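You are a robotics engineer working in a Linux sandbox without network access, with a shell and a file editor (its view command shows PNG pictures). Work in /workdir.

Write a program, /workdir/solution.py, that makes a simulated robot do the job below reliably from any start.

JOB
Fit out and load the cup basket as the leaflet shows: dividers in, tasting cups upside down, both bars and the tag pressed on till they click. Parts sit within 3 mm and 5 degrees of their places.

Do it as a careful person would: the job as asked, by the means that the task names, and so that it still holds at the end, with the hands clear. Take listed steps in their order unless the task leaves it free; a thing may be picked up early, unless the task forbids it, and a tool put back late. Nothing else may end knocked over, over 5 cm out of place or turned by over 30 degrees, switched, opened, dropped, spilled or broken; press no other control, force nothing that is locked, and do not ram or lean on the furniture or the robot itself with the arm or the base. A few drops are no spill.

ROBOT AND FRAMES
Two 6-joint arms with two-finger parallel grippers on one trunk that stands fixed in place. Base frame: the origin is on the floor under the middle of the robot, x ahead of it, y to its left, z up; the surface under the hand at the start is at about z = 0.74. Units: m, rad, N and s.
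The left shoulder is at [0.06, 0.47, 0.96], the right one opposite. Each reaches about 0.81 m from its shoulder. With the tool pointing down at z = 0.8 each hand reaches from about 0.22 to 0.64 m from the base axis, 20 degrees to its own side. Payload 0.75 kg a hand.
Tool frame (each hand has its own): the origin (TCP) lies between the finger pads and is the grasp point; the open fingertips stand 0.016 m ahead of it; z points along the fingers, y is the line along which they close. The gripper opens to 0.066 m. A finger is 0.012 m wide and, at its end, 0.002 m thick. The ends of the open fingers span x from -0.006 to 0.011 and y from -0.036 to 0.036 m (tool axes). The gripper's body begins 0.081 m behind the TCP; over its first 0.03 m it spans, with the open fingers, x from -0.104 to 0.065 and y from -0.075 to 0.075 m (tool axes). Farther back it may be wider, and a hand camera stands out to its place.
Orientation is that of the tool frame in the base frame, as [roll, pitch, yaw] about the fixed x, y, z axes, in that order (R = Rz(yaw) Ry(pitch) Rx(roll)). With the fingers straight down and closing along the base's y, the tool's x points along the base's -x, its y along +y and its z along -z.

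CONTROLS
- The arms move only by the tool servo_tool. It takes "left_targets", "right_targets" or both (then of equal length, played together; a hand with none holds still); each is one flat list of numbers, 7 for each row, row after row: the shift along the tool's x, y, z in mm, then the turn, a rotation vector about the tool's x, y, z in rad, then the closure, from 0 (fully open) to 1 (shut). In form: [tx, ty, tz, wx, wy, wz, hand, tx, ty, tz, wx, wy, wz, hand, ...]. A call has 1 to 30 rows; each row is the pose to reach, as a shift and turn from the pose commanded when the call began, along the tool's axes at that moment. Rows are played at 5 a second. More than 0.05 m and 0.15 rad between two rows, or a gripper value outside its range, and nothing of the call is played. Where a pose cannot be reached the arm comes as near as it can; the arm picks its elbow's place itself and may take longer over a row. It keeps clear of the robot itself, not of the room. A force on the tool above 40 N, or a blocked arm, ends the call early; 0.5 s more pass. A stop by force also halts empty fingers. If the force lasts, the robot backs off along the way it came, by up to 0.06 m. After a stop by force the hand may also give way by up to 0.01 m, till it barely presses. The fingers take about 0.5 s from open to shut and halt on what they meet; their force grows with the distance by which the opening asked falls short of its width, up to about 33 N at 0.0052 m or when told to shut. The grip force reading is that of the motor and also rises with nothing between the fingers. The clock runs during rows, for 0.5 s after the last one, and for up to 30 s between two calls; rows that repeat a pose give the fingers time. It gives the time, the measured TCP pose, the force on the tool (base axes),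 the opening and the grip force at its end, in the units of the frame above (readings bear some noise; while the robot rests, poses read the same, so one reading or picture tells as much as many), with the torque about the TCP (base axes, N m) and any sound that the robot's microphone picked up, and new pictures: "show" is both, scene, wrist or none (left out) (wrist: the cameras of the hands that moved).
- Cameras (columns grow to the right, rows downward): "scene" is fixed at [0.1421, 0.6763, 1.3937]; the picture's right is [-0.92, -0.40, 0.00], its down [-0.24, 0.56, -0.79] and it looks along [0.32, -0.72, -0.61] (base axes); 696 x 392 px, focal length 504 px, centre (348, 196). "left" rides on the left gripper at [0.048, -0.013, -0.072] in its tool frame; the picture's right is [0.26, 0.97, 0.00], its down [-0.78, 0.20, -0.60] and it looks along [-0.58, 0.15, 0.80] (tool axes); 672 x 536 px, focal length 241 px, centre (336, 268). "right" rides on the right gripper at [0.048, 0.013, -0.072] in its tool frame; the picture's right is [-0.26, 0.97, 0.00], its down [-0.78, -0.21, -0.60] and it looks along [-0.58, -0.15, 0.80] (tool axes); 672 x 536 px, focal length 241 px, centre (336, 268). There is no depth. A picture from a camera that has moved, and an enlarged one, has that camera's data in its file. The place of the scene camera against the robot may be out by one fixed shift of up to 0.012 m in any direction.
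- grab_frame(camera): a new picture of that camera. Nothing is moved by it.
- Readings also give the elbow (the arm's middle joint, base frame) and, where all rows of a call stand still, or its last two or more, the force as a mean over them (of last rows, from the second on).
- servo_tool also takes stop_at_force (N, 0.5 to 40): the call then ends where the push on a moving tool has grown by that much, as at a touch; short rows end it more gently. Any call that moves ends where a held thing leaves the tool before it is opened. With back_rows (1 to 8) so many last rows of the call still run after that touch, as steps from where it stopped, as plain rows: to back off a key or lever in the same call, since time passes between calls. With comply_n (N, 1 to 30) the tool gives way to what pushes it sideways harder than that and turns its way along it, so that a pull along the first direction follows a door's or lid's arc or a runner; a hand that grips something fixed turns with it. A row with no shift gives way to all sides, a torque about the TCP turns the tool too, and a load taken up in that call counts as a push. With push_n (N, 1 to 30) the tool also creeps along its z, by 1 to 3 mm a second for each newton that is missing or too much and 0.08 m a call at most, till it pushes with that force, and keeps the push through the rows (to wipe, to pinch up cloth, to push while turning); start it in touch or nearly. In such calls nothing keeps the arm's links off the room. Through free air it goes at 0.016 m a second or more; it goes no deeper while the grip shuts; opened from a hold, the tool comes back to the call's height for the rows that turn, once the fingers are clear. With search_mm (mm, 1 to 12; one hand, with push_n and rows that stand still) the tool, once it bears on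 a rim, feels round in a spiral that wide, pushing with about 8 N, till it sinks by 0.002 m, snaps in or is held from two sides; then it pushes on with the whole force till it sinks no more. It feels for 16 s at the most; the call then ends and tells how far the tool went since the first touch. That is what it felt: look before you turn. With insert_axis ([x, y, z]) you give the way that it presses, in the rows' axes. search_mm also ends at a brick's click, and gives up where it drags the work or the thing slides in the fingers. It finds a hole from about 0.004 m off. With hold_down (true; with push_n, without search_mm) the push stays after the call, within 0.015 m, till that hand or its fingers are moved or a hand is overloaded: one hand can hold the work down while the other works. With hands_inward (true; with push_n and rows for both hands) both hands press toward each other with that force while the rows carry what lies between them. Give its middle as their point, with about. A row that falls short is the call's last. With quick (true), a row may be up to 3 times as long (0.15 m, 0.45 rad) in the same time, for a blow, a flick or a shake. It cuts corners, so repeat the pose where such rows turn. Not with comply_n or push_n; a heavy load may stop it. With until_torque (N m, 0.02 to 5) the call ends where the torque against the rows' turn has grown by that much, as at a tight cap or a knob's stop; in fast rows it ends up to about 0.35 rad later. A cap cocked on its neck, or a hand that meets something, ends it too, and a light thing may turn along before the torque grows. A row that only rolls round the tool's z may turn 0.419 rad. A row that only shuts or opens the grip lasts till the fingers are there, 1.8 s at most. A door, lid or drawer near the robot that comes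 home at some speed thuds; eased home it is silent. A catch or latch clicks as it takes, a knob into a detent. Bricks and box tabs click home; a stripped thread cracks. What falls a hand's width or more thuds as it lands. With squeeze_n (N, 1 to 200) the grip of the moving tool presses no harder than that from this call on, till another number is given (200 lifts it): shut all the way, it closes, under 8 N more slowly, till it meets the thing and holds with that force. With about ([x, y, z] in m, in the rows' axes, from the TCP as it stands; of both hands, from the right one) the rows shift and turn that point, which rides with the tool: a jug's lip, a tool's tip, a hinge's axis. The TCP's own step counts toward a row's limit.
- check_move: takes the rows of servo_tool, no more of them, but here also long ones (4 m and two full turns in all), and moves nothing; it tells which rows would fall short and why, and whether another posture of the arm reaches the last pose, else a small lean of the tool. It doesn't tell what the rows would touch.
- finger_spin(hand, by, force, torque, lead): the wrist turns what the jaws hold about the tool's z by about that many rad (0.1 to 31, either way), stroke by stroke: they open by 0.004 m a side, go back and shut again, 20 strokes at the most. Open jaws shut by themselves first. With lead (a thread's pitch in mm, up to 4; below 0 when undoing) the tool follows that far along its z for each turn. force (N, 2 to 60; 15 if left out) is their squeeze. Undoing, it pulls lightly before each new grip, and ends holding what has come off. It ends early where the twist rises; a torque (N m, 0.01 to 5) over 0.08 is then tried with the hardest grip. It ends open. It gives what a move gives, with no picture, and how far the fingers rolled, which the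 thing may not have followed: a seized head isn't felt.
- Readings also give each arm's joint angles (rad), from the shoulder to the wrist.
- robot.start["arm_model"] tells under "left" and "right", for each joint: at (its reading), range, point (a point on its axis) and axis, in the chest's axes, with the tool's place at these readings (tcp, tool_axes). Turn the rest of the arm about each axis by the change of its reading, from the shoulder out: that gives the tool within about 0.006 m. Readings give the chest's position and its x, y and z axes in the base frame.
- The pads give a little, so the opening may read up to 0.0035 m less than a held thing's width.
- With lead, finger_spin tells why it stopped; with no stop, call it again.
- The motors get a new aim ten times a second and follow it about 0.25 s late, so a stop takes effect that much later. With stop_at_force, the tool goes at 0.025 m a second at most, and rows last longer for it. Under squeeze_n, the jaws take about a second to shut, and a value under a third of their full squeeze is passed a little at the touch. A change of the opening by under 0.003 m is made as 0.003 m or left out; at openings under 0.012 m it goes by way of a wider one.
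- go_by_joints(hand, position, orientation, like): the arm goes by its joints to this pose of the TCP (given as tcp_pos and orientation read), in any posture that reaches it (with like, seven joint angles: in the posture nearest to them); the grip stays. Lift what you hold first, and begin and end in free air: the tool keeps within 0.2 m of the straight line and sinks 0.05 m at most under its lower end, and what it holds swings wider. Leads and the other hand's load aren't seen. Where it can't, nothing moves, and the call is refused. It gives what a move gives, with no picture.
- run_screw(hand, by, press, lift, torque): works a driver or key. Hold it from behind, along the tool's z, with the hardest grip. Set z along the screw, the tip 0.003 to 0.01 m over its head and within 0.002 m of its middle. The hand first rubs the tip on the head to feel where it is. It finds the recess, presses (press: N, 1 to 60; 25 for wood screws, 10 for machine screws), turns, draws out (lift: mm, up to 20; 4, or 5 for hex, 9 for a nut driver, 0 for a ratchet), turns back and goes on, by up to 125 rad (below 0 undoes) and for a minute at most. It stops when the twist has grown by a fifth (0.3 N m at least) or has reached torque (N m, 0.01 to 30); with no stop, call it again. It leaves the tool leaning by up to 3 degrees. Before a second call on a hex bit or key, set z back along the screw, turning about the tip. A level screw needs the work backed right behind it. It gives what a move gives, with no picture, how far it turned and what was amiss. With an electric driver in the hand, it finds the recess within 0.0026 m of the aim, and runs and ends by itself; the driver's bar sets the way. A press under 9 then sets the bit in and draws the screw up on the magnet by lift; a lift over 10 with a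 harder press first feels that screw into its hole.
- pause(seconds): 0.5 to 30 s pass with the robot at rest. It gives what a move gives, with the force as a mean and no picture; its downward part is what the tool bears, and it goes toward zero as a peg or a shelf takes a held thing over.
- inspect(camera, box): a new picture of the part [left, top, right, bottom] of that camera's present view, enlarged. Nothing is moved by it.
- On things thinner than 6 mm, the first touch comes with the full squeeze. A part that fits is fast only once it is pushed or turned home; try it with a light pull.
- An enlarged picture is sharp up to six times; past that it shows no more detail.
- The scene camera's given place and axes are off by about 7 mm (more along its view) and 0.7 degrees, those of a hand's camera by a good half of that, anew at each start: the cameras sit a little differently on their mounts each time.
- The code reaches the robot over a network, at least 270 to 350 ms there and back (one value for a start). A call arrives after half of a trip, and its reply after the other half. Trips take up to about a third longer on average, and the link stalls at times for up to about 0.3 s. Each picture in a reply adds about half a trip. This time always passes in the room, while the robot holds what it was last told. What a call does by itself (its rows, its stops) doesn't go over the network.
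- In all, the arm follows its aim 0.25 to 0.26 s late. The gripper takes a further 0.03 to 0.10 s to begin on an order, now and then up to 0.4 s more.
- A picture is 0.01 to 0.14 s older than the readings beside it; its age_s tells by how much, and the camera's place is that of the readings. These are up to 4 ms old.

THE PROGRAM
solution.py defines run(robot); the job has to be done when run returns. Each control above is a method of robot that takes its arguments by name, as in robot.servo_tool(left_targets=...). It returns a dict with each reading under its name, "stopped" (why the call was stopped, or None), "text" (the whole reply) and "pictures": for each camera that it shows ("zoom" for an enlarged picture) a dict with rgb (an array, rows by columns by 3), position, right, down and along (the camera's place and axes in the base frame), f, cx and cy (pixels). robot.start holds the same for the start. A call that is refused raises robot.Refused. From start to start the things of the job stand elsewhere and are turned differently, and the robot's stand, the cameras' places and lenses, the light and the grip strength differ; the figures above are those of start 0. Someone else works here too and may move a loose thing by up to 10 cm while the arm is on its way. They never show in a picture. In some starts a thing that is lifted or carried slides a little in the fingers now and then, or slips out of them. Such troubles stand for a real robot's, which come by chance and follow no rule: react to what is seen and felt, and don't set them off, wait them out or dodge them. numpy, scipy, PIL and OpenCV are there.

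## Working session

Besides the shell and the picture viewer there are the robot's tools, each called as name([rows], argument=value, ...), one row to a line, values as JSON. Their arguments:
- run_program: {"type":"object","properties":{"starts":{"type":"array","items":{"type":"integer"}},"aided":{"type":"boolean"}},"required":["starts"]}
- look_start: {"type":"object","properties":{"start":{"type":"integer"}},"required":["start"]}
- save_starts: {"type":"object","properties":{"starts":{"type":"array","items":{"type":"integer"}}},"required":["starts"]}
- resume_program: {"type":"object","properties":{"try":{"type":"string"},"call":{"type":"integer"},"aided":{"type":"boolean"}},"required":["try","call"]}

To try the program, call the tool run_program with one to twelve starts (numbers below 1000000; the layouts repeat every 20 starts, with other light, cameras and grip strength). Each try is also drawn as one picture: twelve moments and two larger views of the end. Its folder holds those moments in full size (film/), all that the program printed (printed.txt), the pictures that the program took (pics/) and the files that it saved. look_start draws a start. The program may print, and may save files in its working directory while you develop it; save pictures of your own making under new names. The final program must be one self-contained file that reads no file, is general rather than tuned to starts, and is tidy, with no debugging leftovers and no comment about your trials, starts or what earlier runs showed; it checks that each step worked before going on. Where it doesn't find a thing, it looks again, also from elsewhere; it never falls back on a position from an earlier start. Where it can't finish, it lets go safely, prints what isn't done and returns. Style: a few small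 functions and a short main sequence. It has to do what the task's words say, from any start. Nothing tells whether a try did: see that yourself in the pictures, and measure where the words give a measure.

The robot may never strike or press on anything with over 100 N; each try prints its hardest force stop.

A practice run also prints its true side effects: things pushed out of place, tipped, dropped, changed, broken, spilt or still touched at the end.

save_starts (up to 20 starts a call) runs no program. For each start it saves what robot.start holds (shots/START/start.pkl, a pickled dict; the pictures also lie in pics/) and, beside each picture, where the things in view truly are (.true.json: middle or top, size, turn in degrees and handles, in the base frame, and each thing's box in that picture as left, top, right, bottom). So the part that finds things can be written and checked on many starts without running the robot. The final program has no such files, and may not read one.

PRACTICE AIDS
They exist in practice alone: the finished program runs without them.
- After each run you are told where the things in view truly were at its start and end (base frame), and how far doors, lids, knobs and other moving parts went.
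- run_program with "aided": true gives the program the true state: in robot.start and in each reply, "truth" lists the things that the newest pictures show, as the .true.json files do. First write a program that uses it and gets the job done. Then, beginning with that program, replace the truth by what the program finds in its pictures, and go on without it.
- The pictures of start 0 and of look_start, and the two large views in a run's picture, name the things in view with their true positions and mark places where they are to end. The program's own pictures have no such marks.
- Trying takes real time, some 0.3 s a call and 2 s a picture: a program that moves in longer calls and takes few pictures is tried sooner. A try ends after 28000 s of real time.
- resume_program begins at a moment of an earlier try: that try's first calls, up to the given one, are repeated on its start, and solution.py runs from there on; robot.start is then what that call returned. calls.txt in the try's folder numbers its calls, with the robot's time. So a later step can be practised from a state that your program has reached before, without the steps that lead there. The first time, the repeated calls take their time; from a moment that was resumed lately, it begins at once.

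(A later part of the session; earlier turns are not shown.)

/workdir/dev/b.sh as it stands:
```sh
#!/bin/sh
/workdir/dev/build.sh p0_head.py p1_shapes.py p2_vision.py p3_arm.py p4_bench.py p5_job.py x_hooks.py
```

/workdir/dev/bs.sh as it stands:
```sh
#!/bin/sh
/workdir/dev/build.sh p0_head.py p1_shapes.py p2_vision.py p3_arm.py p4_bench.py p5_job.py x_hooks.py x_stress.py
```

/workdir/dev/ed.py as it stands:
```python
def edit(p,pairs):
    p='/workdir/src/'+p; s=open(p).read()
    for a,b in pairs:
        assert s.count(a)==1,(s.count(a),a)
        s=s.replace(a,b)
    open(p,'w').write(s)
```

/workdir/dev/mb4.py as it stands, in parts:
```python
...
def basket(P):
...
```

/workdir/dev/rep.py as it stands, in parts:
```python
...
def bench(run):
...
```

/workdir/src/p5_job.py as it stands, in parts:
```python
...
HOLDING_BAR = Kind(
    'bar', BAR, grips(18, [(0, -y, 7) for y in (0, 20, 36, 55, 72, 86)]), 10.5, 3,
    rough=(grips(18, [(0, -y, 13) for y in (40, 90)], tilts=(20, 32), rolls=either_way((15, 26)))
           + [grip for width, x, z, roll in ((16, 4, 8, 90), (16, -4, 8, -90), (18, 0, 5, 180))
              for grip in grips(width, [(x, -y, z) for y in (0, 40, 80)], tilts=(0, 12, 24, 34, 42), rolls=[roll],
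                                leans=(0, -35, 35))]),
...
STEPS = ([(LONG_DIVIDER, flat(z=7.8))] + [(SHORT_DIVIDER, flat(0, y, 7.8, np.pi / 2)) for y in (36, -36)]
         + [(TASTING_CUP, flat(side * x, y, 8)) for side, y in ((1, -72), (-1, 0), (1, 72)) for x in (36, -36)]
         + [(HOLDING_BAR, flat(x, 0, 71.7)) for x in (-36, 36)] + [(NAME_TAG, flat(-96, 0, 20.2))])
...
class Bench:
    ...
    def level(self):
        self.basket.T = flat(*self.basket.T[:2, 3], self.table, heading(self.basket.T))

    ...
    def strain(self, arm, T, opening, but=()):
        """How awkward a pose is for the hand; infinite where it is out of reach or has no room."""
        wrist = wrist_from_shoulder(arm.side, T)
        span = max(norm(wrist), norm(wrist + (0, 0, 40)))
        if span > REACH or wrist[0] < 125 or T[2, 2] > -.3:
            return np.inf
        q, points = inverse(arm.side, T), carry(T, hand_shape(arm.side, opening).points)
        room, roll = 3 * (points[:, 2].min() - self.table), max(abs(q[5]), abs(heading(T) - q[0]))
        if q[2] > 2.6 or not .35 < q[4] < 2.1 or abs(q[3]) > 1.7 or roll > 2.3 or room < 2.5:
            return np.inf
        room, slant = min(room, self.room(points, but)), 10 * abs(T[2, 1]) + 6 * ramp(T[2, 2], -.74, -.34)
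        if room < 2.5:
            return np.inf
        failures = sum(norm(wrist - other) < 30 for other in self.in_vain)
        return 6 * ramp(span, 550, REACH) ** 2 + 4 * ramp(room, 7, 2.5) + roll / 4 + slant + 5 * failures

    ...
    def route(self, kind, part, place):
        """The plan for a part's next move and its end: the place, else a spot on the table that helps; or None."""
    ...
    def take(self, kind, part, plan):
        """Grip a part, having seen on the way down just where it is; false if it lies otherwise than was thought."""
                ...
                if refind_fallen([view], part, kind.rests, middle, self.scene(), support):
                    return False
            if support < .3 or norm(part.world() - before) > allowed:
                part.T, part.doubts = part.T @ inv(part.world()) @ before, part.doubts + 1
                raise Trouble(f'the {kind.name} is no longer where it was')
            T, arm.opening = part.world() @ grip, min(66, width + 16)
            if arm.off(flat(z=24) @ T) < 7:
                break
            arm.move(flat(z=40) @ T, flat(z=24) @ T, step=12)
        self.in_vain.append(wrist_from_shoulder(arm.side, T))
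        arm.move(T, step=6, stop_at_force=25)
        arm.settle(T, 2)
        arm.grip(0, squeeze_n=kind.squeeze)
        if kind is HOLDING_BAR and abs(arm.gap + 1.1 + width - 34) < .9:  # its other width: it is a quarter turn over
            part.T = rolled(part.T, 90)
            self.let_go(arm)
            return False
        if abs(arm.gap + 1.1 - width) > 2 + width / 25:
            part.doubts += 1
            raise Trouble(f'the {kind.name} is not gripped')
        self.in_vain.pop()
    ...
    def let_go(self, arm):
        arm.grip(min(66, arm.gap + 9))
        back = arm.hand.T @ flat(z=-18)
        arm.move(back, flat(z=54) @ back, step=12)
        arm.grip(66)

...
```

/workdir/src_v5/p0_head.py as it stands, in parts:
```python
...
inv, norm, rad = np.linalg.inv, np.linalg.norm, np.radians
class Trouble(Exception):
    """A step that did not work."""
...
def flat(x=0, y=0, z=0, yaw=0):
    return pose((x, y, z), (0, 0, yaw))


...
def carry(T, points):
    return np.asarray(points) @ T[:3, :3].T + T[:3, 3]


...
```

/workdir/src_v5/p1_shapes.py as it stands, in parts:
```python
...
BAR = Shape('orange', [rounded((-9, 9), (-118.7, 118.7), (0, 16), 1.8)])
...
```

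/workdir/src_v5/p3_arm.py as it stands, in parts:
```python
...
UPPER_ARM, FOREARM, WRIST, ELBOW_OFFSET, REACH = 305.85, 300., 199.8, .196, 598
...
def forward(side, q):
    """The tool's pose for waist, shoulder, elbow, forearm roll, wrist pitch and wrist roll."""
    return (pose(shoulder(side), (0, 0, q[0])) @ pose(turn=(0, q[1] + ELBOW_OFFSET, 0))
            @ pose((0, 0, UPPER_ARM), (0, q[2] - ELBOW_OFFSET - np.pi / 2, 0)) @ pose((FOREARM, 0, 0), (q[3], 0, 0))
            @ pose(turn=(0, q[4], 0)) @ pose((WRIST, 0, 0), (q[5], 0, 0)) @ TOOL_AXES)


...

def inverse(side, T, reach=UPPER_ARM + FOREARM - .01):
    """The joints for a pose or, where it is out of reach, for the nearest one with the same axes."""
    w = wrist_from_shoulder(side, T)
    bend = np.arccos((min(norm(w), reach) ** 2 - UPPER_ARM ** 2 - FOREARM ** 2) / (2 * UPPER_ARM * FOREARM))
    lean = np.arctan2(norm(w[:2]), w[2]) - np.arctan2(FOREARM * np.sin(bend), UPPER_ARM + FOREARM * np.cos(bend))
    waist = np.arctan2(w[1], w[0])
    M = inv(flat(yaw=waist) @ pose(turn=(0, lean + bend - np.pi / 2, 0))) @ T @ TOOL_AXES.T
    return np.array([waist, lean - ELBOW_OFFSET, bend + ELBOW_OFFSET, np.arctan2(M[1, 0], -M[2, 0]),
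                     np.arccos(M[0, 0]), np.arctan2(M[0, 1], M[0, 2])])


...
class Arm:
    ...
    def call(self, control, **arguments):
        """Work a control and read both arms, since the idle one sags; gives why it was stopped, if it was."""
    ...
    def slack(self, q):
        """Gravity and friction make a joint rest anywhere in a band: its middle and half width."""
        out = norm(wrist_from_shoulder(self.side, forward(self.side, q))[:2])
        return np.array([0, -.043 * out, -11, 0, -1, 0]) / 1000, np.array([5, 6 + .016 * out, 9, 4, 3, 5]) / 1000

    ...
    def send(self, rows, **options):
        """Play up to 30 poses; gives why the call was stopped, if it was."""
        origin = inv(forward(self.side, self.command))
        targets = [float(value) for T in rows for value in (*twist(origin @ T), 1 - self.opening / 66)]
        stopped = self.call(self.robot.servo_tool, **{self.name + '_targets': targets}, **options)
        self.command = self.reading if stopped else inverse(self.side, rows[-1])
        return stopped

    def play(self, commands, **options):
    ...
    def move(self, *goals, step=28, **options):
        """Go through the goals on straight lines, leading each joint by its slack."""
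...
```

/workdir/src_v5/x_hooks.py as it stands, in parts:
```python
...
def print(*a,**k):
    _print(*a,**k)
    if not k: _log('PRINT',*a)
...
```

View /workdir/runs/039_start12/film.png

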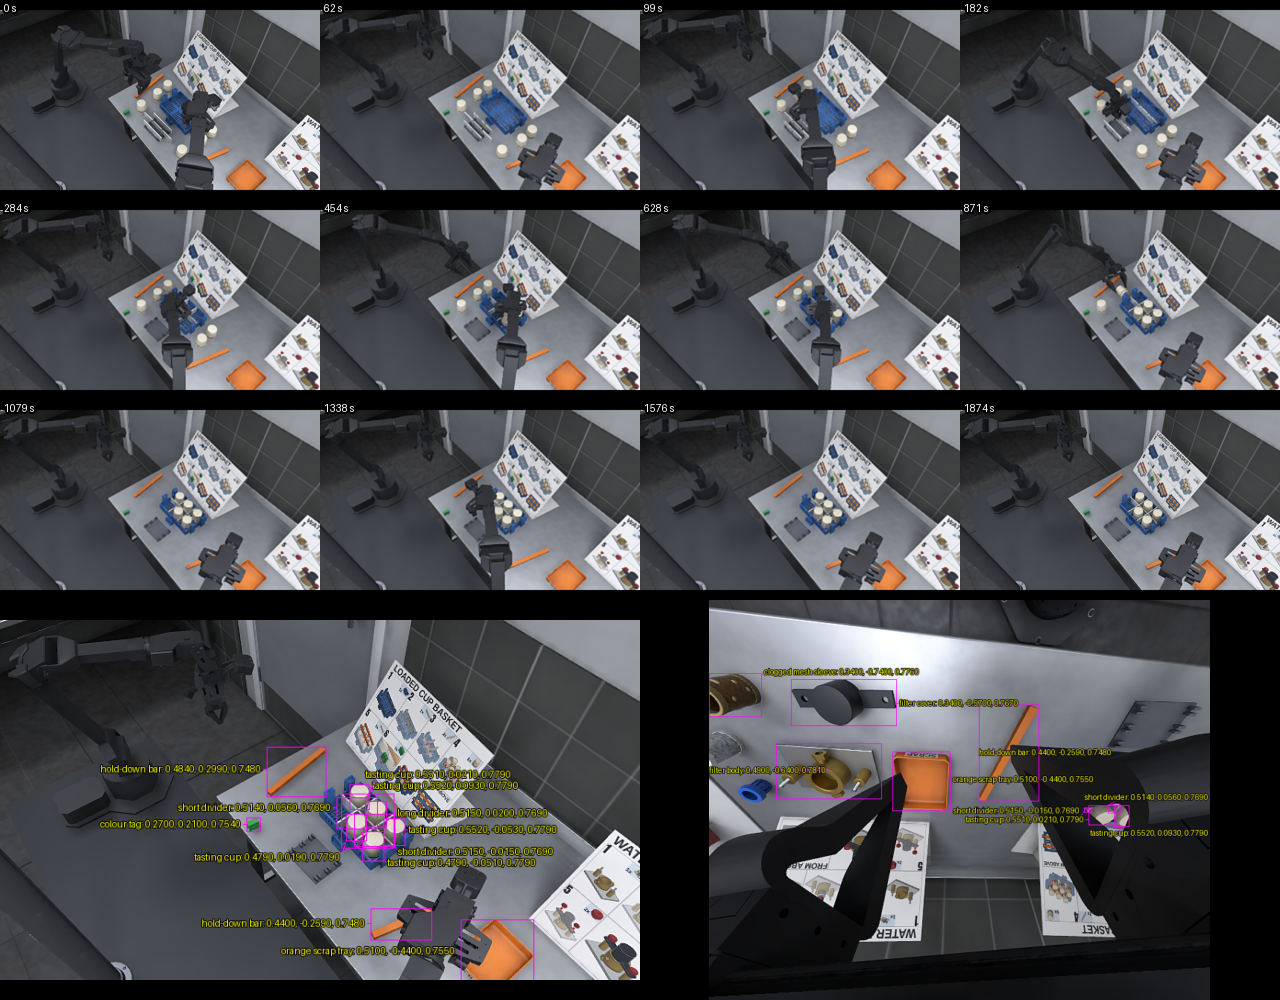

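```bash
cd /workdir/dev && cat ed.py && python - <<'E'
from ed import edit
edit('p3_arm.py',[
("""        stopped = self.call(self.robot.servo_tool, **{self.name + '_targets': targets}, **options)
""","""        stopped = self.call(self.robot.servo_tool, **{self.name + '_targets': targets}, **options)
        if norm((forward(self.side, self.reading + self.slack(self.reading)[0]) - rows[-1])[:3, 3]) > 35:
            stopped = stopped or f'the {self.name} hand falls short'
"""),
("""def inverse(side, T,""","""def meets_stand(T):
    \"\"\"Whether the gripper's body comes too near the robot's own stand.\"\"\"
    return norm(np.maximum(carry(T, (-14, 0, -98))[::2] - (137, 803), 0)) < 148


def inverse(side, T,"""),
])
edit('p5_job.py',[
("if span > REACH or wrist[0] < 125 or T[2, 2] > -.3:","if span > REACH or wrist[0] < 125 or meets_stand(T) or T[2, 2] > -.3:"),
("""            arm.move(flat(z=40) @ T, flat(z=24) @ T, step=12)
        self.in_vain""","""            arm.move(flat(z=40) @ T, flat(z=24) @ T, step=12)
        else:
            raise Trouble(f'the hand does not get over the {kind.name}')
        T = flat(z=-7 * abs(T[2, 1])) @ T  # in a slanting grip the upper finger must still catch hold
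        self.in_vain"""),
])
E
cd .. && awk 'length>120' src/p?_*.py; cat dev/par.sh; sed -n 1,60p dev/t11.py; cat dev/ck.py
```

```text
def edit(p,pairs):
    p='/workdir/src/'+p; s=open(p).read()
    for a,b in pairs:
        assert s.count(a)==1,(s.count(a),a)
        s=s.replace(a,b)
    open(p,'w').write(s)
#!/bin/sh
export OMP_NUM_THREADS=1 OPENBLAS_NUM_THREADS=1; cd /workdir/dev
python $1 0 1 2 3 4 5 6 7 8 9 > ../tmp/o1 2>&1 & python $1 10 11 12 13 14 15 16 17 18 19 > ../tmp/o2 2>&1; wait; cat ../tmp/o1 ../tmp/o2
from t8 import *
import os
K={'c':TASTING_CUP,'b':HOLDING_BAR,'t':NAME_TAG}[os.environ['K']]; RIM=int(os.environ.get('RIM',0))
for L in map(int,sys.argv[1:]):
    rng=np.random.default_rng(L+100*int(os.environ.get('S',0))); b=make(L)
    if b.basket.T[0,3]>535: b.draw_in()
    n=rng.choice([i for i,(k,_) in enumerate(STEPS) if k is K])
    for kind,place in STEPS[:n]: b.fit_part(kind,place)
    kind,place=STEPS[n]; part,plan=b.fetch(kind,b.basket.T@place); O=b.origin.T; part.holder=None
    for _ in range(200):
        rest=kind.rests[1:][-1] if RIM else kind.rests[1:][rng.integers(min(len(kind.rests[1:]),2 if K is not NAME_TAG else 4))]
        yaw=heading(O)+rng.normal()*.3 if K is HOLDING_BAR else rng.uniform(-3.14,3.14)
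        part.T=flat(*centre(O,part.shape)[:2]+rng.normal(size=2)*22,b.table,yaw)@rest
        if b.room(carry(part.T,part.shape.points),[part])>6: break
    LOG.clear(); t=time.time(); c=centre(part.T,part.shape)[:2].round(); d=np.degrees(np.arctan2(-part.T[1,2],-part.T[0,2])).round()
    try:
        for kind,place in STEPS[n:]:
            if kind is K: b.fit_part(kind,place)
    except Trouble as e: LOG.append(str(e))
    print(L,n,c,d,*LOG,round(time.time()-t),'s',flush=True)
import sys,base64,subprocess
subprocess.run('/workdir/dev/b.sh')
s=open('/workdir/solution.py').read()
s=s.replace("_CK=None #CK","_CK=%r"%base64.b64encode(open(f'/workdir/runs/{sys.argv[1]}/ck{int(sys.argv[2]):03d}.pkl','rb').read()))
s=s.replace('_CALL=[0]',f'_CALL=[{int(sys.argv[2])}]')
if len(sys.argv)>3: s=s.replace('#INJECT',open(sys.argv[3]).read().strip().replace('\n','\n        '))
open('/workdir/solution.py','w').write(s)
```

```bash
cd /workdir && cat > tmp/inj.py <<'E'
bench.level()
part=min((t for t in bench.loose if t.shape is BAR), key=lambda t: t.T[1,3])
for k in range(8):
    plan,end=bench.route(HOLDING_BAR,part,bench.basket.T@STEPS[9][1])
    try: bench.take(HOLDING_BAR,part,plan)
    except Trouble as e: print(e)
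    bench.in_vain.clear(); bench.let_go(plan.arm)
E
python dev/ck.py 039_start1 514 tmp/inj.py
```

```text
(no output)
```

resume_program(try="039_start1", call=514, aided=true)

```text
start 1: the program ran to its end; ended at 1742 s after 189 calls; force stops 0; side effects: none; picture: runs/042_start1/film.png
truly, at the start (base frame, m): 
truly, at the end (base frame, m): long divider middle [0.522, 0.083, 0.769], turned -90.0 degrees; short divider middle [0.522, 0.047, 0.769], turned 0.0 degrees; short divider middle [0.522, 0.12, 0.769], turned 0.0 degrees; tasting cup middle [0.485, 0.155, 0.779], turned 151.0 degrees; tasting cup middle [0.558, 0.156, 0.779], turned 46.0 degrees; tasting cup middle [0.558, 0.083, 0.779], turned -15.0 degrees; tasting cup middle [0.486, 0.084, 0.779], turned 120.0 degrees; tasting cup middle [0.485, 0.013, 0.779], turned -75.0 degrees; tasting cup middle [0.558, 0.013, 0.779], turned 107.0 degrees; hold-down bar middle [0.486, 0.084, 0.82], turned -90.0 degrees; hold-down bar middle [0.558, 0.084, 0.82], turned -90.0 degrees; colour tag middle [0.426, 0.083, 0.774], turned 90.0 degrees; filter cover middle [0.39, -0.47, 0.767], turned -86.0 degrees; clogged mesh sleeve middle [0.39, -0.64, 0.776], turned 90.0 degrees; orange scrap tray middle [0.56, -0.34, 0.755], turned -90.0 degrees; filter body middle [0.54, -0.54, 0.781], turned -90.0 degrees
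Done.
cpu 24
```

```bash
cd /workdir && grep -E 'survey|take bar|DROP|PRINT|put_down' runs/042_start1/trace.txt | cut -c1-220; awk '$1>=514 && $1<=545' runs/042_start1/log.txt | cut -c1-150 | grep -E 'stop_at|squeeze'
```

```text
[522] take bar [687.  153.9] left up [0. 0. 1.] tilt 32 g -91 w 18 cost 16.6 gap 18.3
[531] take bar [687.  153.6] left up [0. 0. 1.] tilt 32 g -91 w 18 cost 16.4 gap 18.9
[540] take bar [686. 153.] left up [0. 0. 1.] tilt 32 g -91 w 18 cost 16.6 gap 18.9
[549] take bar [686.  153.2] left up [0. 0. 1.] tilt 32 g -91 w 18 cost 16.7 gap 18.9
[558] take bar [687.1 152.4] left up [0. 0. 1.] tilt 32 g -91 w 18 cost 16.6 gap 18.5
[567] take bar [688.3 152. ] left up [0. 0. 1.] tilt 32 g -91 w 18 cost 17.0 gap 18.1
[576] take bar [688.  151.1] left up [0. 0. 1.] tilt 32 g -91 w 18 cost 17.3 gap 18.9
[586] take bar [688.2 151. ] left up [0. 0. 1.] tilt 32 g -91 w 18 cost 17.3 gap 18.9
[595] take bar [688.4 150.7] left up [0. 0. 1.] tilt 32 g -91 w 18 cost 17.7 gap 18.9
[605] put_down [483.1 231.8 740. ]
[611] take bar [483.8 231.2] left up [0. 0. 1.] tilt 16 g -36 w 18 cost 2.8 gap 16.8
[643] take bar [613.6 422.3] left up [0. 0. 1.] tilt 22 g -38 w 18 cost 4.7 gap 16.8
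[703] PRINT Done.
[703] PRINT cpu 24
521 servo_tool left [('stop_at_force', 25)] rows 8 tcp [684.5 236.8 757.7] F [5.8, -0.9, 2.9] gap 0.0332 0.1 stopped None 
522 servo_tool left [('squeeze_n', 200)] rows 5 tcp [685.3 236.3 760. ] F [4.1, -0.8, 1.3] gap 0.0183 33.6 stopped None 
530 servo_tool left [('stop_at_force', 25)] rows 8 tcp [683.8 237.9 759.2] F [-1.8, 0.7, 1.3] gap 0.034 0.1 stopped None 
531 servo_tool left [('squeeze_n', 200)] rows 5 tcp [684.4 237.3 759.8] F [-2.0, 1.5, 3.1] gap 0.0189 32.8 stopped None 
539 servo_tool left [('stop_at_force', 25)] rows 9 tcp [683.7 236.3 758.1] F [3.6, -2.3, -0.2] gap 0.0336 0.0 stopped None 
540 servo_tool left [('squeeze_n', 200)] rows 5 tcp [684.7 235.4 759.4] F [5.3, -1.8, 3.0] gap 0.0189 33.0 stopped None 
```

```bash
cd /workdir && dev/build.sh p0_head.py p1_shapes.py p2_vision.py p3_arm.py p4_bench.py p5_job.py && cp solution.py final_v6.py && rm -rf src_v6 && cp -r src src_v6 && awk 'length>120' solution.py; wc -l solution.py
```

```text
1187 solution.py
```

run_program(starts=[100,101,102,103,104,105,106,107,108,109,110,111])

```text
start 100: the program ran to its end; ended at 1057 s after 441 calls; force stops 0; side effects: none; picture: runs/043_start100/film.png
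truly, at the start (base frame, m): 
truly, at the end (base frame, m): long divider middle [0.514, 0.044, 0.769], turned -89.0 degrees; short divider middle [0.515, 0.007, 0.769], turned 1.0 degrees; short divider middle [0.513, 0.079, 0.769], turned 1.0 degrees; tasting cup middle [0.476, 0.114, 0.779], turned -179.0 degrees; tasting cup middle [0.549, 0.117, 0.779], turned 57.0 degrees; tasting cup middle [0.549, 0.044, 0.779], turned 77.0 degrees; tasting cup middle [0.478, -0.029, 0.779], turned 90.0 degrees; tasting cup middle [0.477, 0.043, 0.779], turned 129.0 degrees; tasting cup middle [0.549, -0.029, 0.779], turned 129.0 degrees; hold-down bar middle [0.477, 0.043, 0.82], turned 91.0 degrees; hold-down bar middle [0.549, 0.044, 0.82], turned 91.0 degrees; colour tag middle [0.417, 0.043, 0.774], turned 91.0 degrees; filter cover middle [0.39, -0.57, 0.767], turned -86.0 degrees; orange scrap tray middle [0.56, -0.44, 0.755], turned -90.0 degrees; divider stand middle [0.348, 0.056, 0.749], turned -83.0 degrees
Trouble: the cup is no longer where it was
Done.

start 101: the program ran to its end; ended at 1101 s after 462 calls; force stops 0; side effects: none; picture: runs/043_start101/film.png
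truly, at the start (base frame, m): 
truly, at the end (base frame, m): long divider middle [0.521, 0.089, 0.769], turned -88.0 degrees; short divider middle [0.523, 0.053, 0.769], turned 2.0 degrees; short divider middle [0.52, 0.125, 0.769], turned 2.0 degrees; tasting cup middle [0.483, 0.159, 0.779], turned 152.0 degrees; tasting cup middle [0.554, 0.162, 0.779], turned 60.0 degrees; tasting cup middle [0.557, 0.09, 0.779], turned 78.0 degrees; tasting cup middle [0.485, 0.089, 0.779], turned 121.0 degrees; tasting cup middle [0.487, 0.016, 0.779], turned 111.0 degrees; tasting cup middle [0.559, 0.018, 0.779], turned 94.0 degrees; hold-down bar middle [0.485, 0.088, 0.82], turned -88.0 degrees; hold-down bar middle [0.557, 0.09, 0.82], turned -88.0 degrees; colour tag middle [0.425, 0.086, 0.774], turned 92.0 degrees; filter cover middle [0.39, -0.47, 0.767], turned -86.0 degrees; clogged mesh sleeve middle [0.39, -0.64, 0.776], turned 90.0 degrees; orange scrap tray middle [0.56, -0.34, 0.755], turned -90.0 degrees; filter body middle [0.54, -0.54, 0.781], turned -90.0 degrees
Trouble: the cup is no longer where it was
Done.

start 102: the program ran to its end; ended at 997 s after 439 calls; force stops 0; side effects: none; picture: runs/043_start102/film.png
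truly, at the start (base frame, m): 
truly, at the end (base frame, m): long divider middle [0.523, 0.067, 0.769], turned -89.0 degrees; short divider middle [0.525, 0.03, 0.769], turned 2.0 degrees; short divider middle [0.522, 0.103, 0.769], turned 2.0 degrees; tasting cup middle [0.486, 0.137, 0.779], turned 148.0 degrees; tasting cup middle [0.557, 0.141, 0.779], turned 98.0 degrees; tasting cup middle [0.559, 0.068, 0.779], turned 73.0 degrees; tasting cup middle [0.487, 0.066, 0.779], turned 118.0 degrees; tasting cup middle [0.489, -0.007, 0.779], turned 131.0 degrees; tasting cup middle [0.561, -0.005, 0.779], turned 153.0 degrees; hold-down bar middle [0.487, 0.066, 0.82], turned 92.0 degrees; hold-down bar middle [0.559, 0.068, 0.82], turned -89.0 degrees; colour tag middle [0.427, 0.064, 0.774], turned -89.0 degrees; filter cover middle [0.39, -0.52, 0.767], turned -86.0 degrees; orange scrap tray middle [0.56, -0.39, 0.755], turned -90.0 degrees; clogged mesh sleeve middle [0.39, -0.69, 0.776], turned 90.0 degrees; divider stand middle [0.353, 0.088, 0.749], turned -81.0 degrees
Done.

start 103: the program ran to its end; ended at 1027 s after 449 calls; force stops 0; side effects: none; picture: runs/043_start103/film.png
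truly, at the start (base frame, m): 
truly, at the end (base frame, m): long divider middle [0.516, 0.169, 0.769], turned -90.0 degrees; short divider middle [0.517, 0.133, 0.769], turned 0.0 degrees; short divider middle [0.516, 0.205, 0.769], turned 0.0 degrees; tasting cup middle [0.48, 0.24, 0.779], turned 136.0 degrees; tasting cup middle [0.553, 0.241, 0.779], turned 146.0 degrees; tasting cup middle [0.553, 0.169, 0.779], turned 104.0 degrees; tasting cup middle [0.481, 0.169, 0.779], turned 120.0 degrees; tasting cup middle [0.481, 0.097, 0.779], turned 91.0 degrees; tasting cup middle [0.553, 0.096, 0.779], turned 89.0 degrees; hold-down bar middle [0.48, 0.169, 0.82], turned 90.0 degrees; hold-down bar middle [0.552, 0.169, 0.82], turned 90.0 degrees; colour tag middle [0.42, 0.169, 0.774], turned 90.0 degrees; filter cover middle [0.34, -0.42, 0.767], turned -86.0 degrees; divider stand middle [0.308, 0.22, 0.749], turned -90.0 degrees; clogged mesh sleeve middle [0.34, -0.59, 0.776], turned 90.0 degrees; filter body middle [0.49, -0.49, 0.781], turned -90.0 degrees
Trouble: the cup is no longer where it was
Done.

start 104: the program ran to its end; ended at 925 s after 405 calls; force stops 0; side effects: none; picture: runs/043_start104/film.png
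truly, at the start (base frame, m): 
truly, at the end (base frame, m): long divider middle [0.515, 0.021, 0.769], turned -90.0 degrees; short divider middle [0.515, -0.015, 0.769], turned -180.0 degrees; short divider middle [0.515, 0.056, 0.769], turned 0.0 degrees; tasting cup middle [0.479, 0.093, 0.779], turned 31.0 degrees; tasting cup middle [0.55, 0.093, 0.779], turned 73.0 degrees; tasting cup middle [0.551, 0.02, 0.779], turned 40.0 degrees; tasting cup middle [0.479, 0.02, 0.779], turned 168.0 degrees; tasting cup middle [0.48, -0.051, 0.779], turned 113.0 degrees; tasting cup middle [0.55, -0.052, 0.779], turned 134.0 degrees; hold-down bar middle [0.479, 0.02, 0.82], turned -90.0 degrees; hold-down bar middle [0.551, 0.02, 0.82], turned -90.0 degrees; colour tag middle [0.419, 0.02, 0.774], turned 90.0 degrees; filter cover middle [0.34, -0.57, 0.767], turned -86.0 degrees; orange scrap tray middle [0.51, -0.44, 0.755], turned -90.0 degrees; filter body middle [0.49, -0.64, 0.781], turned -90.0 degrees; clogged mesh sleeve middle [0.34, -0.74, 0.776], turned 90.0 degrees
Done.

start 105: the program ran to its end; ended at 990 s after 431 calls; force stops 0; side effects: none; picture: runs/043_start105/film.png
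truly, at the start (base frame, m): 
truly, at the end (base frame, m): long divider middle [0.515, 0.02, 0.769], turned -90.0 degrees; short divider middle [0.514, -0.016, 0.769], turned 180.0 degrees; short divider middle [0.515, 0.056, 0.769], turned 0.0 degrees; tasting cup middle [0.48, 0.092, 0.779], turned -145.0 degrees; tasting cup middle [0.55, 0.093, 0.779], turned 54.0 degrees; tasting cup middle [0.551, 0.02, 0.779], turned 67.0 degrees; tasting cup middle [0.479, 0.02, 0.779], turned 132.0 degrees; tasting cup middle [0.479, -0.051, 0.779], turned 105.0 degrees; tasting cup middle [0.552, -0.051, 0.779], turned 113.0 degrees; hold-down bar middle [0.479, 0.02, 0.82], turned -90.0 degrees; hold-down bar middle [0.551, 0.02, 0.82], turned -90.0 degrees; colour tag middle [0.419, 0.02, 0.774], turned 89.0 degrees; filter cover middle [0.34, -0.57, 0.767], turned -86.0 degrees; orange scrap tray middle [0.51, -0.44, 0.755], turned -90.0 degrees; filter body middle [0.49, -0.64, 0.781], turned -90.0 degrees; clogged mesh sleeve middle [0.34, -0.74, 0.776], turned 90.0 degrees
Trouble: the cup is no longer where it was
Done.

start 106: the program ran to its end; ended at 1047 s after 471 calls; force stops 0; side effects: none; picture: runs/043_start106/film.png
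truly, at the start (base frame, m): 
truly, at the end (base frame, m): long divider middle [0.534, 0.035, 0.769], turned -89.0 degrees; short divider middle [0.535, -0.001, 0.769], turned -179.0 degrees; short divider middle [0.534, 0.07, 0.769], turned 1.0 degrees; tasting cup middle [0.498, 0.106, 0.779], turned 61.0 degrees; tasting cup middle [0.57, 0.108, 0.779], turned 54.0 degrees; tasting cup middle [0.57, 0.035, 0.779], turned 76.0 degrees; tasting cup middle [0.498, 0.035, 0.779], turned 101.0 degrees; tasting cup middle [0.5, -0.038, 0.779], turned 117.0 degrees; tasting cup middle [0.572, -0.037, 0.779], turned 124.0 degrees; hold-down bar middle [0.498, 0.034, 0.82], turned 91.0 degrees; hold-down bar middle [0.57, 0.035, 0.82], turned -89.0 degrees; colour tag middle [0.438, 0.034, 0.774], turned -89.0 degrees; filter cover middle [0.39, -0.57, 0.767], turned -86.0 degrees; orange scrap tray middle [0.56, -0.44, 0.755], turned -90.0 degrees; divider stand middle [0.374, 0.051, 0.749], turned -89.0 degrees; filter body middle [0.54, -0.64, 0.781], turned -90.0 degrees
Done.

start 107: the program ran to its end; ended at 910 s after 398 calls; force stops 0; side effects: none; picture: runs/043_start107/film.png
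truly, at the start (base frame, m): 
truly, at the end (base frame, m): long divider middle [0.515, -0.03, 0.769], turned -90.0 degrees; short divider middle [0.515, -0.066, 0.769], turned -180.0 degrees; short divider middle [0.515, 0.006, 0.769], turned 0.0 degrees; tasting cup middle [0.479, 0.044, 0.779], turned 75.0 degrees; tasting cup middle [0.551, 0.042, 0.779], turned 64.0 degrees; tasting cup middle [0.55, -0.03, 0.779], turned 129.0 degrees; tasting cup middle [0.479, -0.03, 0.779], turned 77.0 degrees; tasting cup middle [0.479, -0.103, 0.779], turned 138.0 degrees; tasting cup middle [0.551, -0.103, 0.779], turned 137.0 degrees; hold-down bar middle [0.479, -0.03, 0.82], turned -90.0 degrees; hold-down bar middle [0.551, -0.03, 0.82], turned -90.0 degrees; colour tag middle [0.419, -0.03, 0.774], turned -90.0 degrees; filter cover middle [0.34, -0.62, 0.767], turned -86.0 degrees; orange scrap tray middle [0.51, -0.49, 0.755], turned -90.0 degrees
Done.

start 108: the program ran to its end; ended at 1111 s after 468 calls; force stops 0; side effects: none; picture: runs/043_start108/film.png
truly, at the start (base frame, m): 
truly, at the end (base frame, m): long divider middle [0.524, 0.034, 0.769], turned -89.0 degrees; short divider middle [0.524, -0.002, 0.769], turned -179.0 degrees; short divider middle [0.523, 0.07, 0.769], turned 1.0 degrees; tasting cup middle [0.486, 0.104, 0.779], turned -160.0 degrees; tasting cup middle [0.559, 0.107, 0.779], turned 106.0 degrees; tasting cup middle [0.56, 0.034, 0.779], turned 90.0 degrees; tasting cup middle [0.489, -0.038, 0.779], turned 86.0 degrees; tasting cup middle [0.488, 0.033, 0.779], turned 151.0 degrees; tasting cup middle [0.561, -0.037, 0.779], turned 148.0 degrees; hold-down bar middle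 [0.488, 0.033, 0.82], turned 91.0 degrees; hold-down bar middle [0.56, 0.034, 0.82], turned -89.0 degrees; colour tag middle [0.428, 0.032, 0.774], turned 90.0 degrees; filter cover middle [0.39, -0.57, 0.767], turned -86.0 degrees; orange scrap tray middle [0.56, -0.44, 0.755], turned -90.0 degrees; filter body middle [0.54, -0.64, 0.781], turned -90.0 degrees; clogged mesh sleeve middle [0.39, -0.74, 0.776], turned 90.0 degrees
Trouble: the cup is no longer where it was
Done.

start 109: the program ran to its end; ended at 1088 s after 466 calls; force stops 0; side effects: none; picture: runs/043_start109/film.png
truly, at the start (base frame, m): 
truly, at the end (base frame, m): long divider middle [0.515, 0.07, 0.769], turned -90.0 degrees; short divider middle [0.516, 0.034, 0.769], turned 0.0 degrees; short divider middle [0.515, 0.106, 0.769], turned 0.0 degrees; tasting cup middle [0.478, 0.143, 0.779], turned 146.0 degrees; tasting cup middle [0.551, 0.142, 0.779], turned 76.0 degrees; tasting cup middle [0.551, 0.069, 0.779], turned 56.0 degrees; tasting cup middle [0.478, 0.07, 0.779], turned 105.0 degrees; tasting cup middle [0.479, -0.002, 0.779], turned 98.0 degrees; tasting cup middle [0.55, -0.003, 0.779], turned 101.0 degrees; hold-down bar middle [0.479, 0.07, 0.82], turned 90.0 degrees; hold-down bar middle [0.551, 0.07, 0.82], turned -90.0 degrees; colour tag middle [0.419, 0.07, 0.774], turned -91.0 degrees; filter cover middle [0.34, -0.52, 0.767], turned -86.0 degrees; orange scrap tray middle [0.51, -0.39, 0.755], turned -90.0 degrees; filter body middle [0.49, -0.59, 0.781], turned -90.0 degrees; divider stand middle [0.32, 0.108, 0.749], turned -79.0 degrees
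Trouble: the cup is no longer where it was
Trouble: stopped in row 5 (left hand): the held thing left the tool; the commanded pose is now the measured one
Done.

start 110: the program ran to its end; ended at 1122 s after 491 calls; force stops 0; side effects: none; picture: runs/043_start110/film.png
truly, at the start (base frame, m): 
truly, at the end (base frame, m): long divider middle [0.559, 0.029, 0.769], turned -88.0 degrees; short divider middle [0.56, -0.007, 0.769], turned -178.0 degrees; short divider middle [0.557, 0.065, 0.769], turned 2.0 degrees; tasting cup middle [0.521, 0.099, 0.779], turned 34.0 degrees; tasting cup middle [0.592, 0.103, 0.779], turned 38.0 degrees; tasting cup middle [0.594, 0.031, 0.779], turned 92.0 degrees; tasting cup middle [0.523, 0.028, 0.779], turned 133.0 degrees; tasting cup middle [0.525, -0.044, 0.779], turned 133.0 degrees; tasting cup middle [0.597, -0.042, 0.779], turned 151.0 degrees; hold-down bar middle [0.522, 0.028, 0.82], turned 92.0 degrees; hold-down bar middle [0.594, 0.03, 0.82], turned -88.0 degrees; colour tag middle [0.462, 0.025, 0.774], turned 91.0 degrees; filter cover middle [0.44, -0.57, 0.767], turned -86.0 degrees; orange scrap tray middle [0.61, -0.44, 0.755], turned -90.0 degrees; divider stand middle [0.401, 0.054, 0.749], turned -92.0 degrees
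Done.

start 111: the program ran to its end; ended at 1186 s after 486 calls; force stops 0; side effects: none; picture: runs/043_start111/film.png
truly, at the start (base frame, m): 
truly, at the end (base frame, m): long divider middle [0.516, 0.052, 0.769], turned -89.0 degrees; short divider middle [0.517, 0.016, 0.769], turned 1.0 degrees; short divider middle [0.515, 0.088, 0.769], turned 1.0 degrees; tasting cup middle [0.551, 0.125, 0.779], turned 66.0 degrees; tasting cup middle [0.479, 0.123, 0.779], turned 105.0 degrees; tasting cup middle [0.552, 0.053, 0.779], turned 65.0 degrees; tasting cup middle [0.48, 0.052, 0.779], turned 75.0 degrees; tasting cup middle [0.481, -0.021, 0.779], turned 118.0 degrees; tasting cup middle [0.553, -0.019, 0.779], turned 150.0 degrees; hold-down bar middle [0.48, 0.051, 0.82], turned 91.0 degrees; hold-down bar middle [0.552, 0.052, 0.82], turned -89.0 degrees; colour tag middle [0.42, 0.051, 0.774], turned 91.0 degrees; filter cover middle [0.39, -0.57, 0.767], turned -86.0 degrees; orange scrap tray middle [0.56, -0.44, 0.755], turned -90.0 degrees; filter body middle [0.54, -0.64, 0.781], turned -90.0 degrees
Trouble: stopped in row 9 (left hand): the held thing left the tool; the commanded pose is now the measured one
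Done.
```

View /workdir/runs/043_start110/film.png

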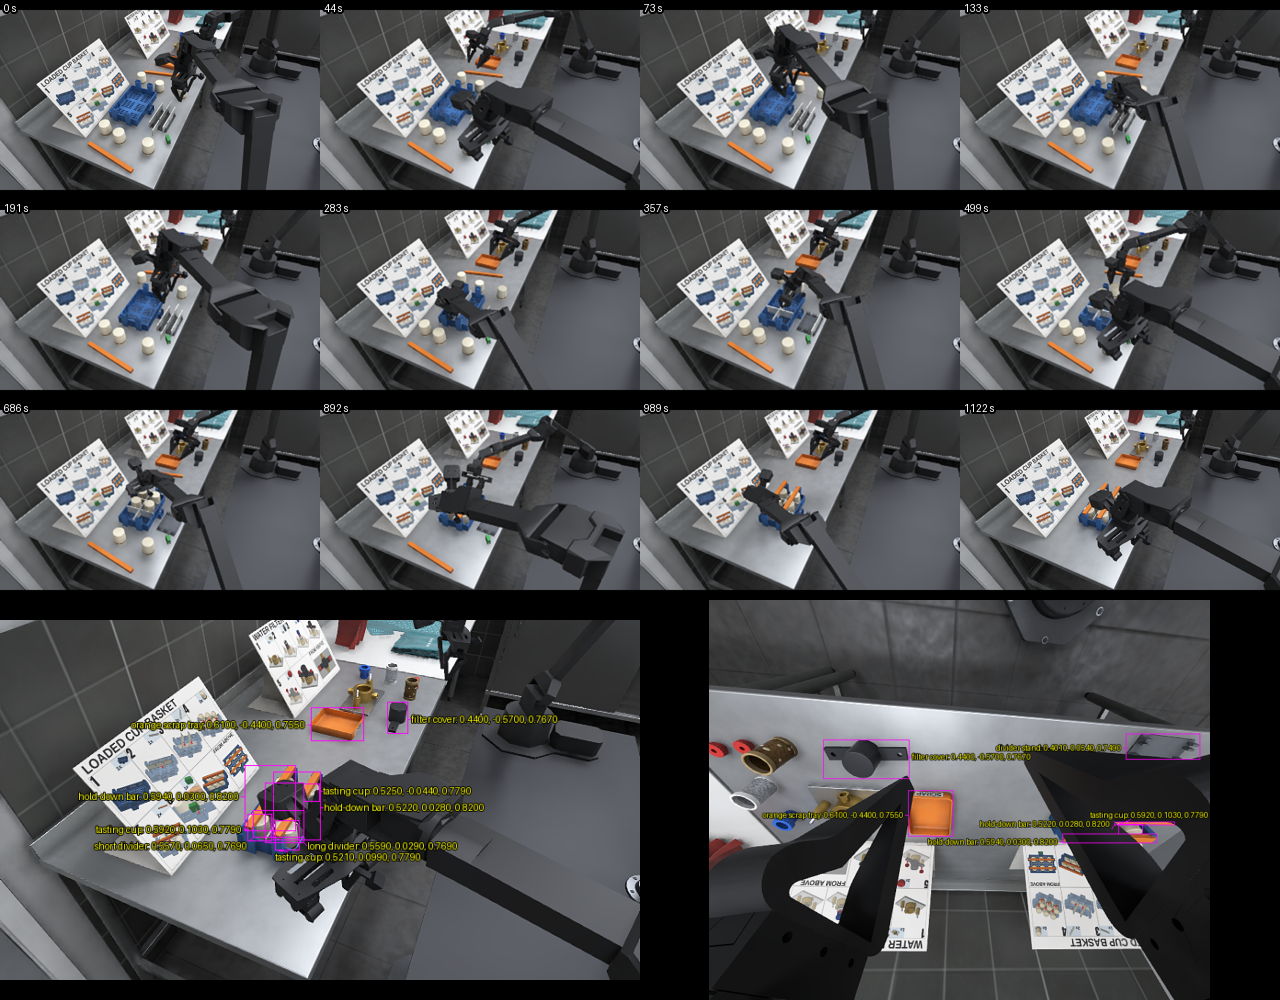

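```bash
cd /workdir; df -h /workdir | tail -1; cmp solution.py final_v6.py
```

```text
/dev/vda        252G  9.9G   72G  13% /
```

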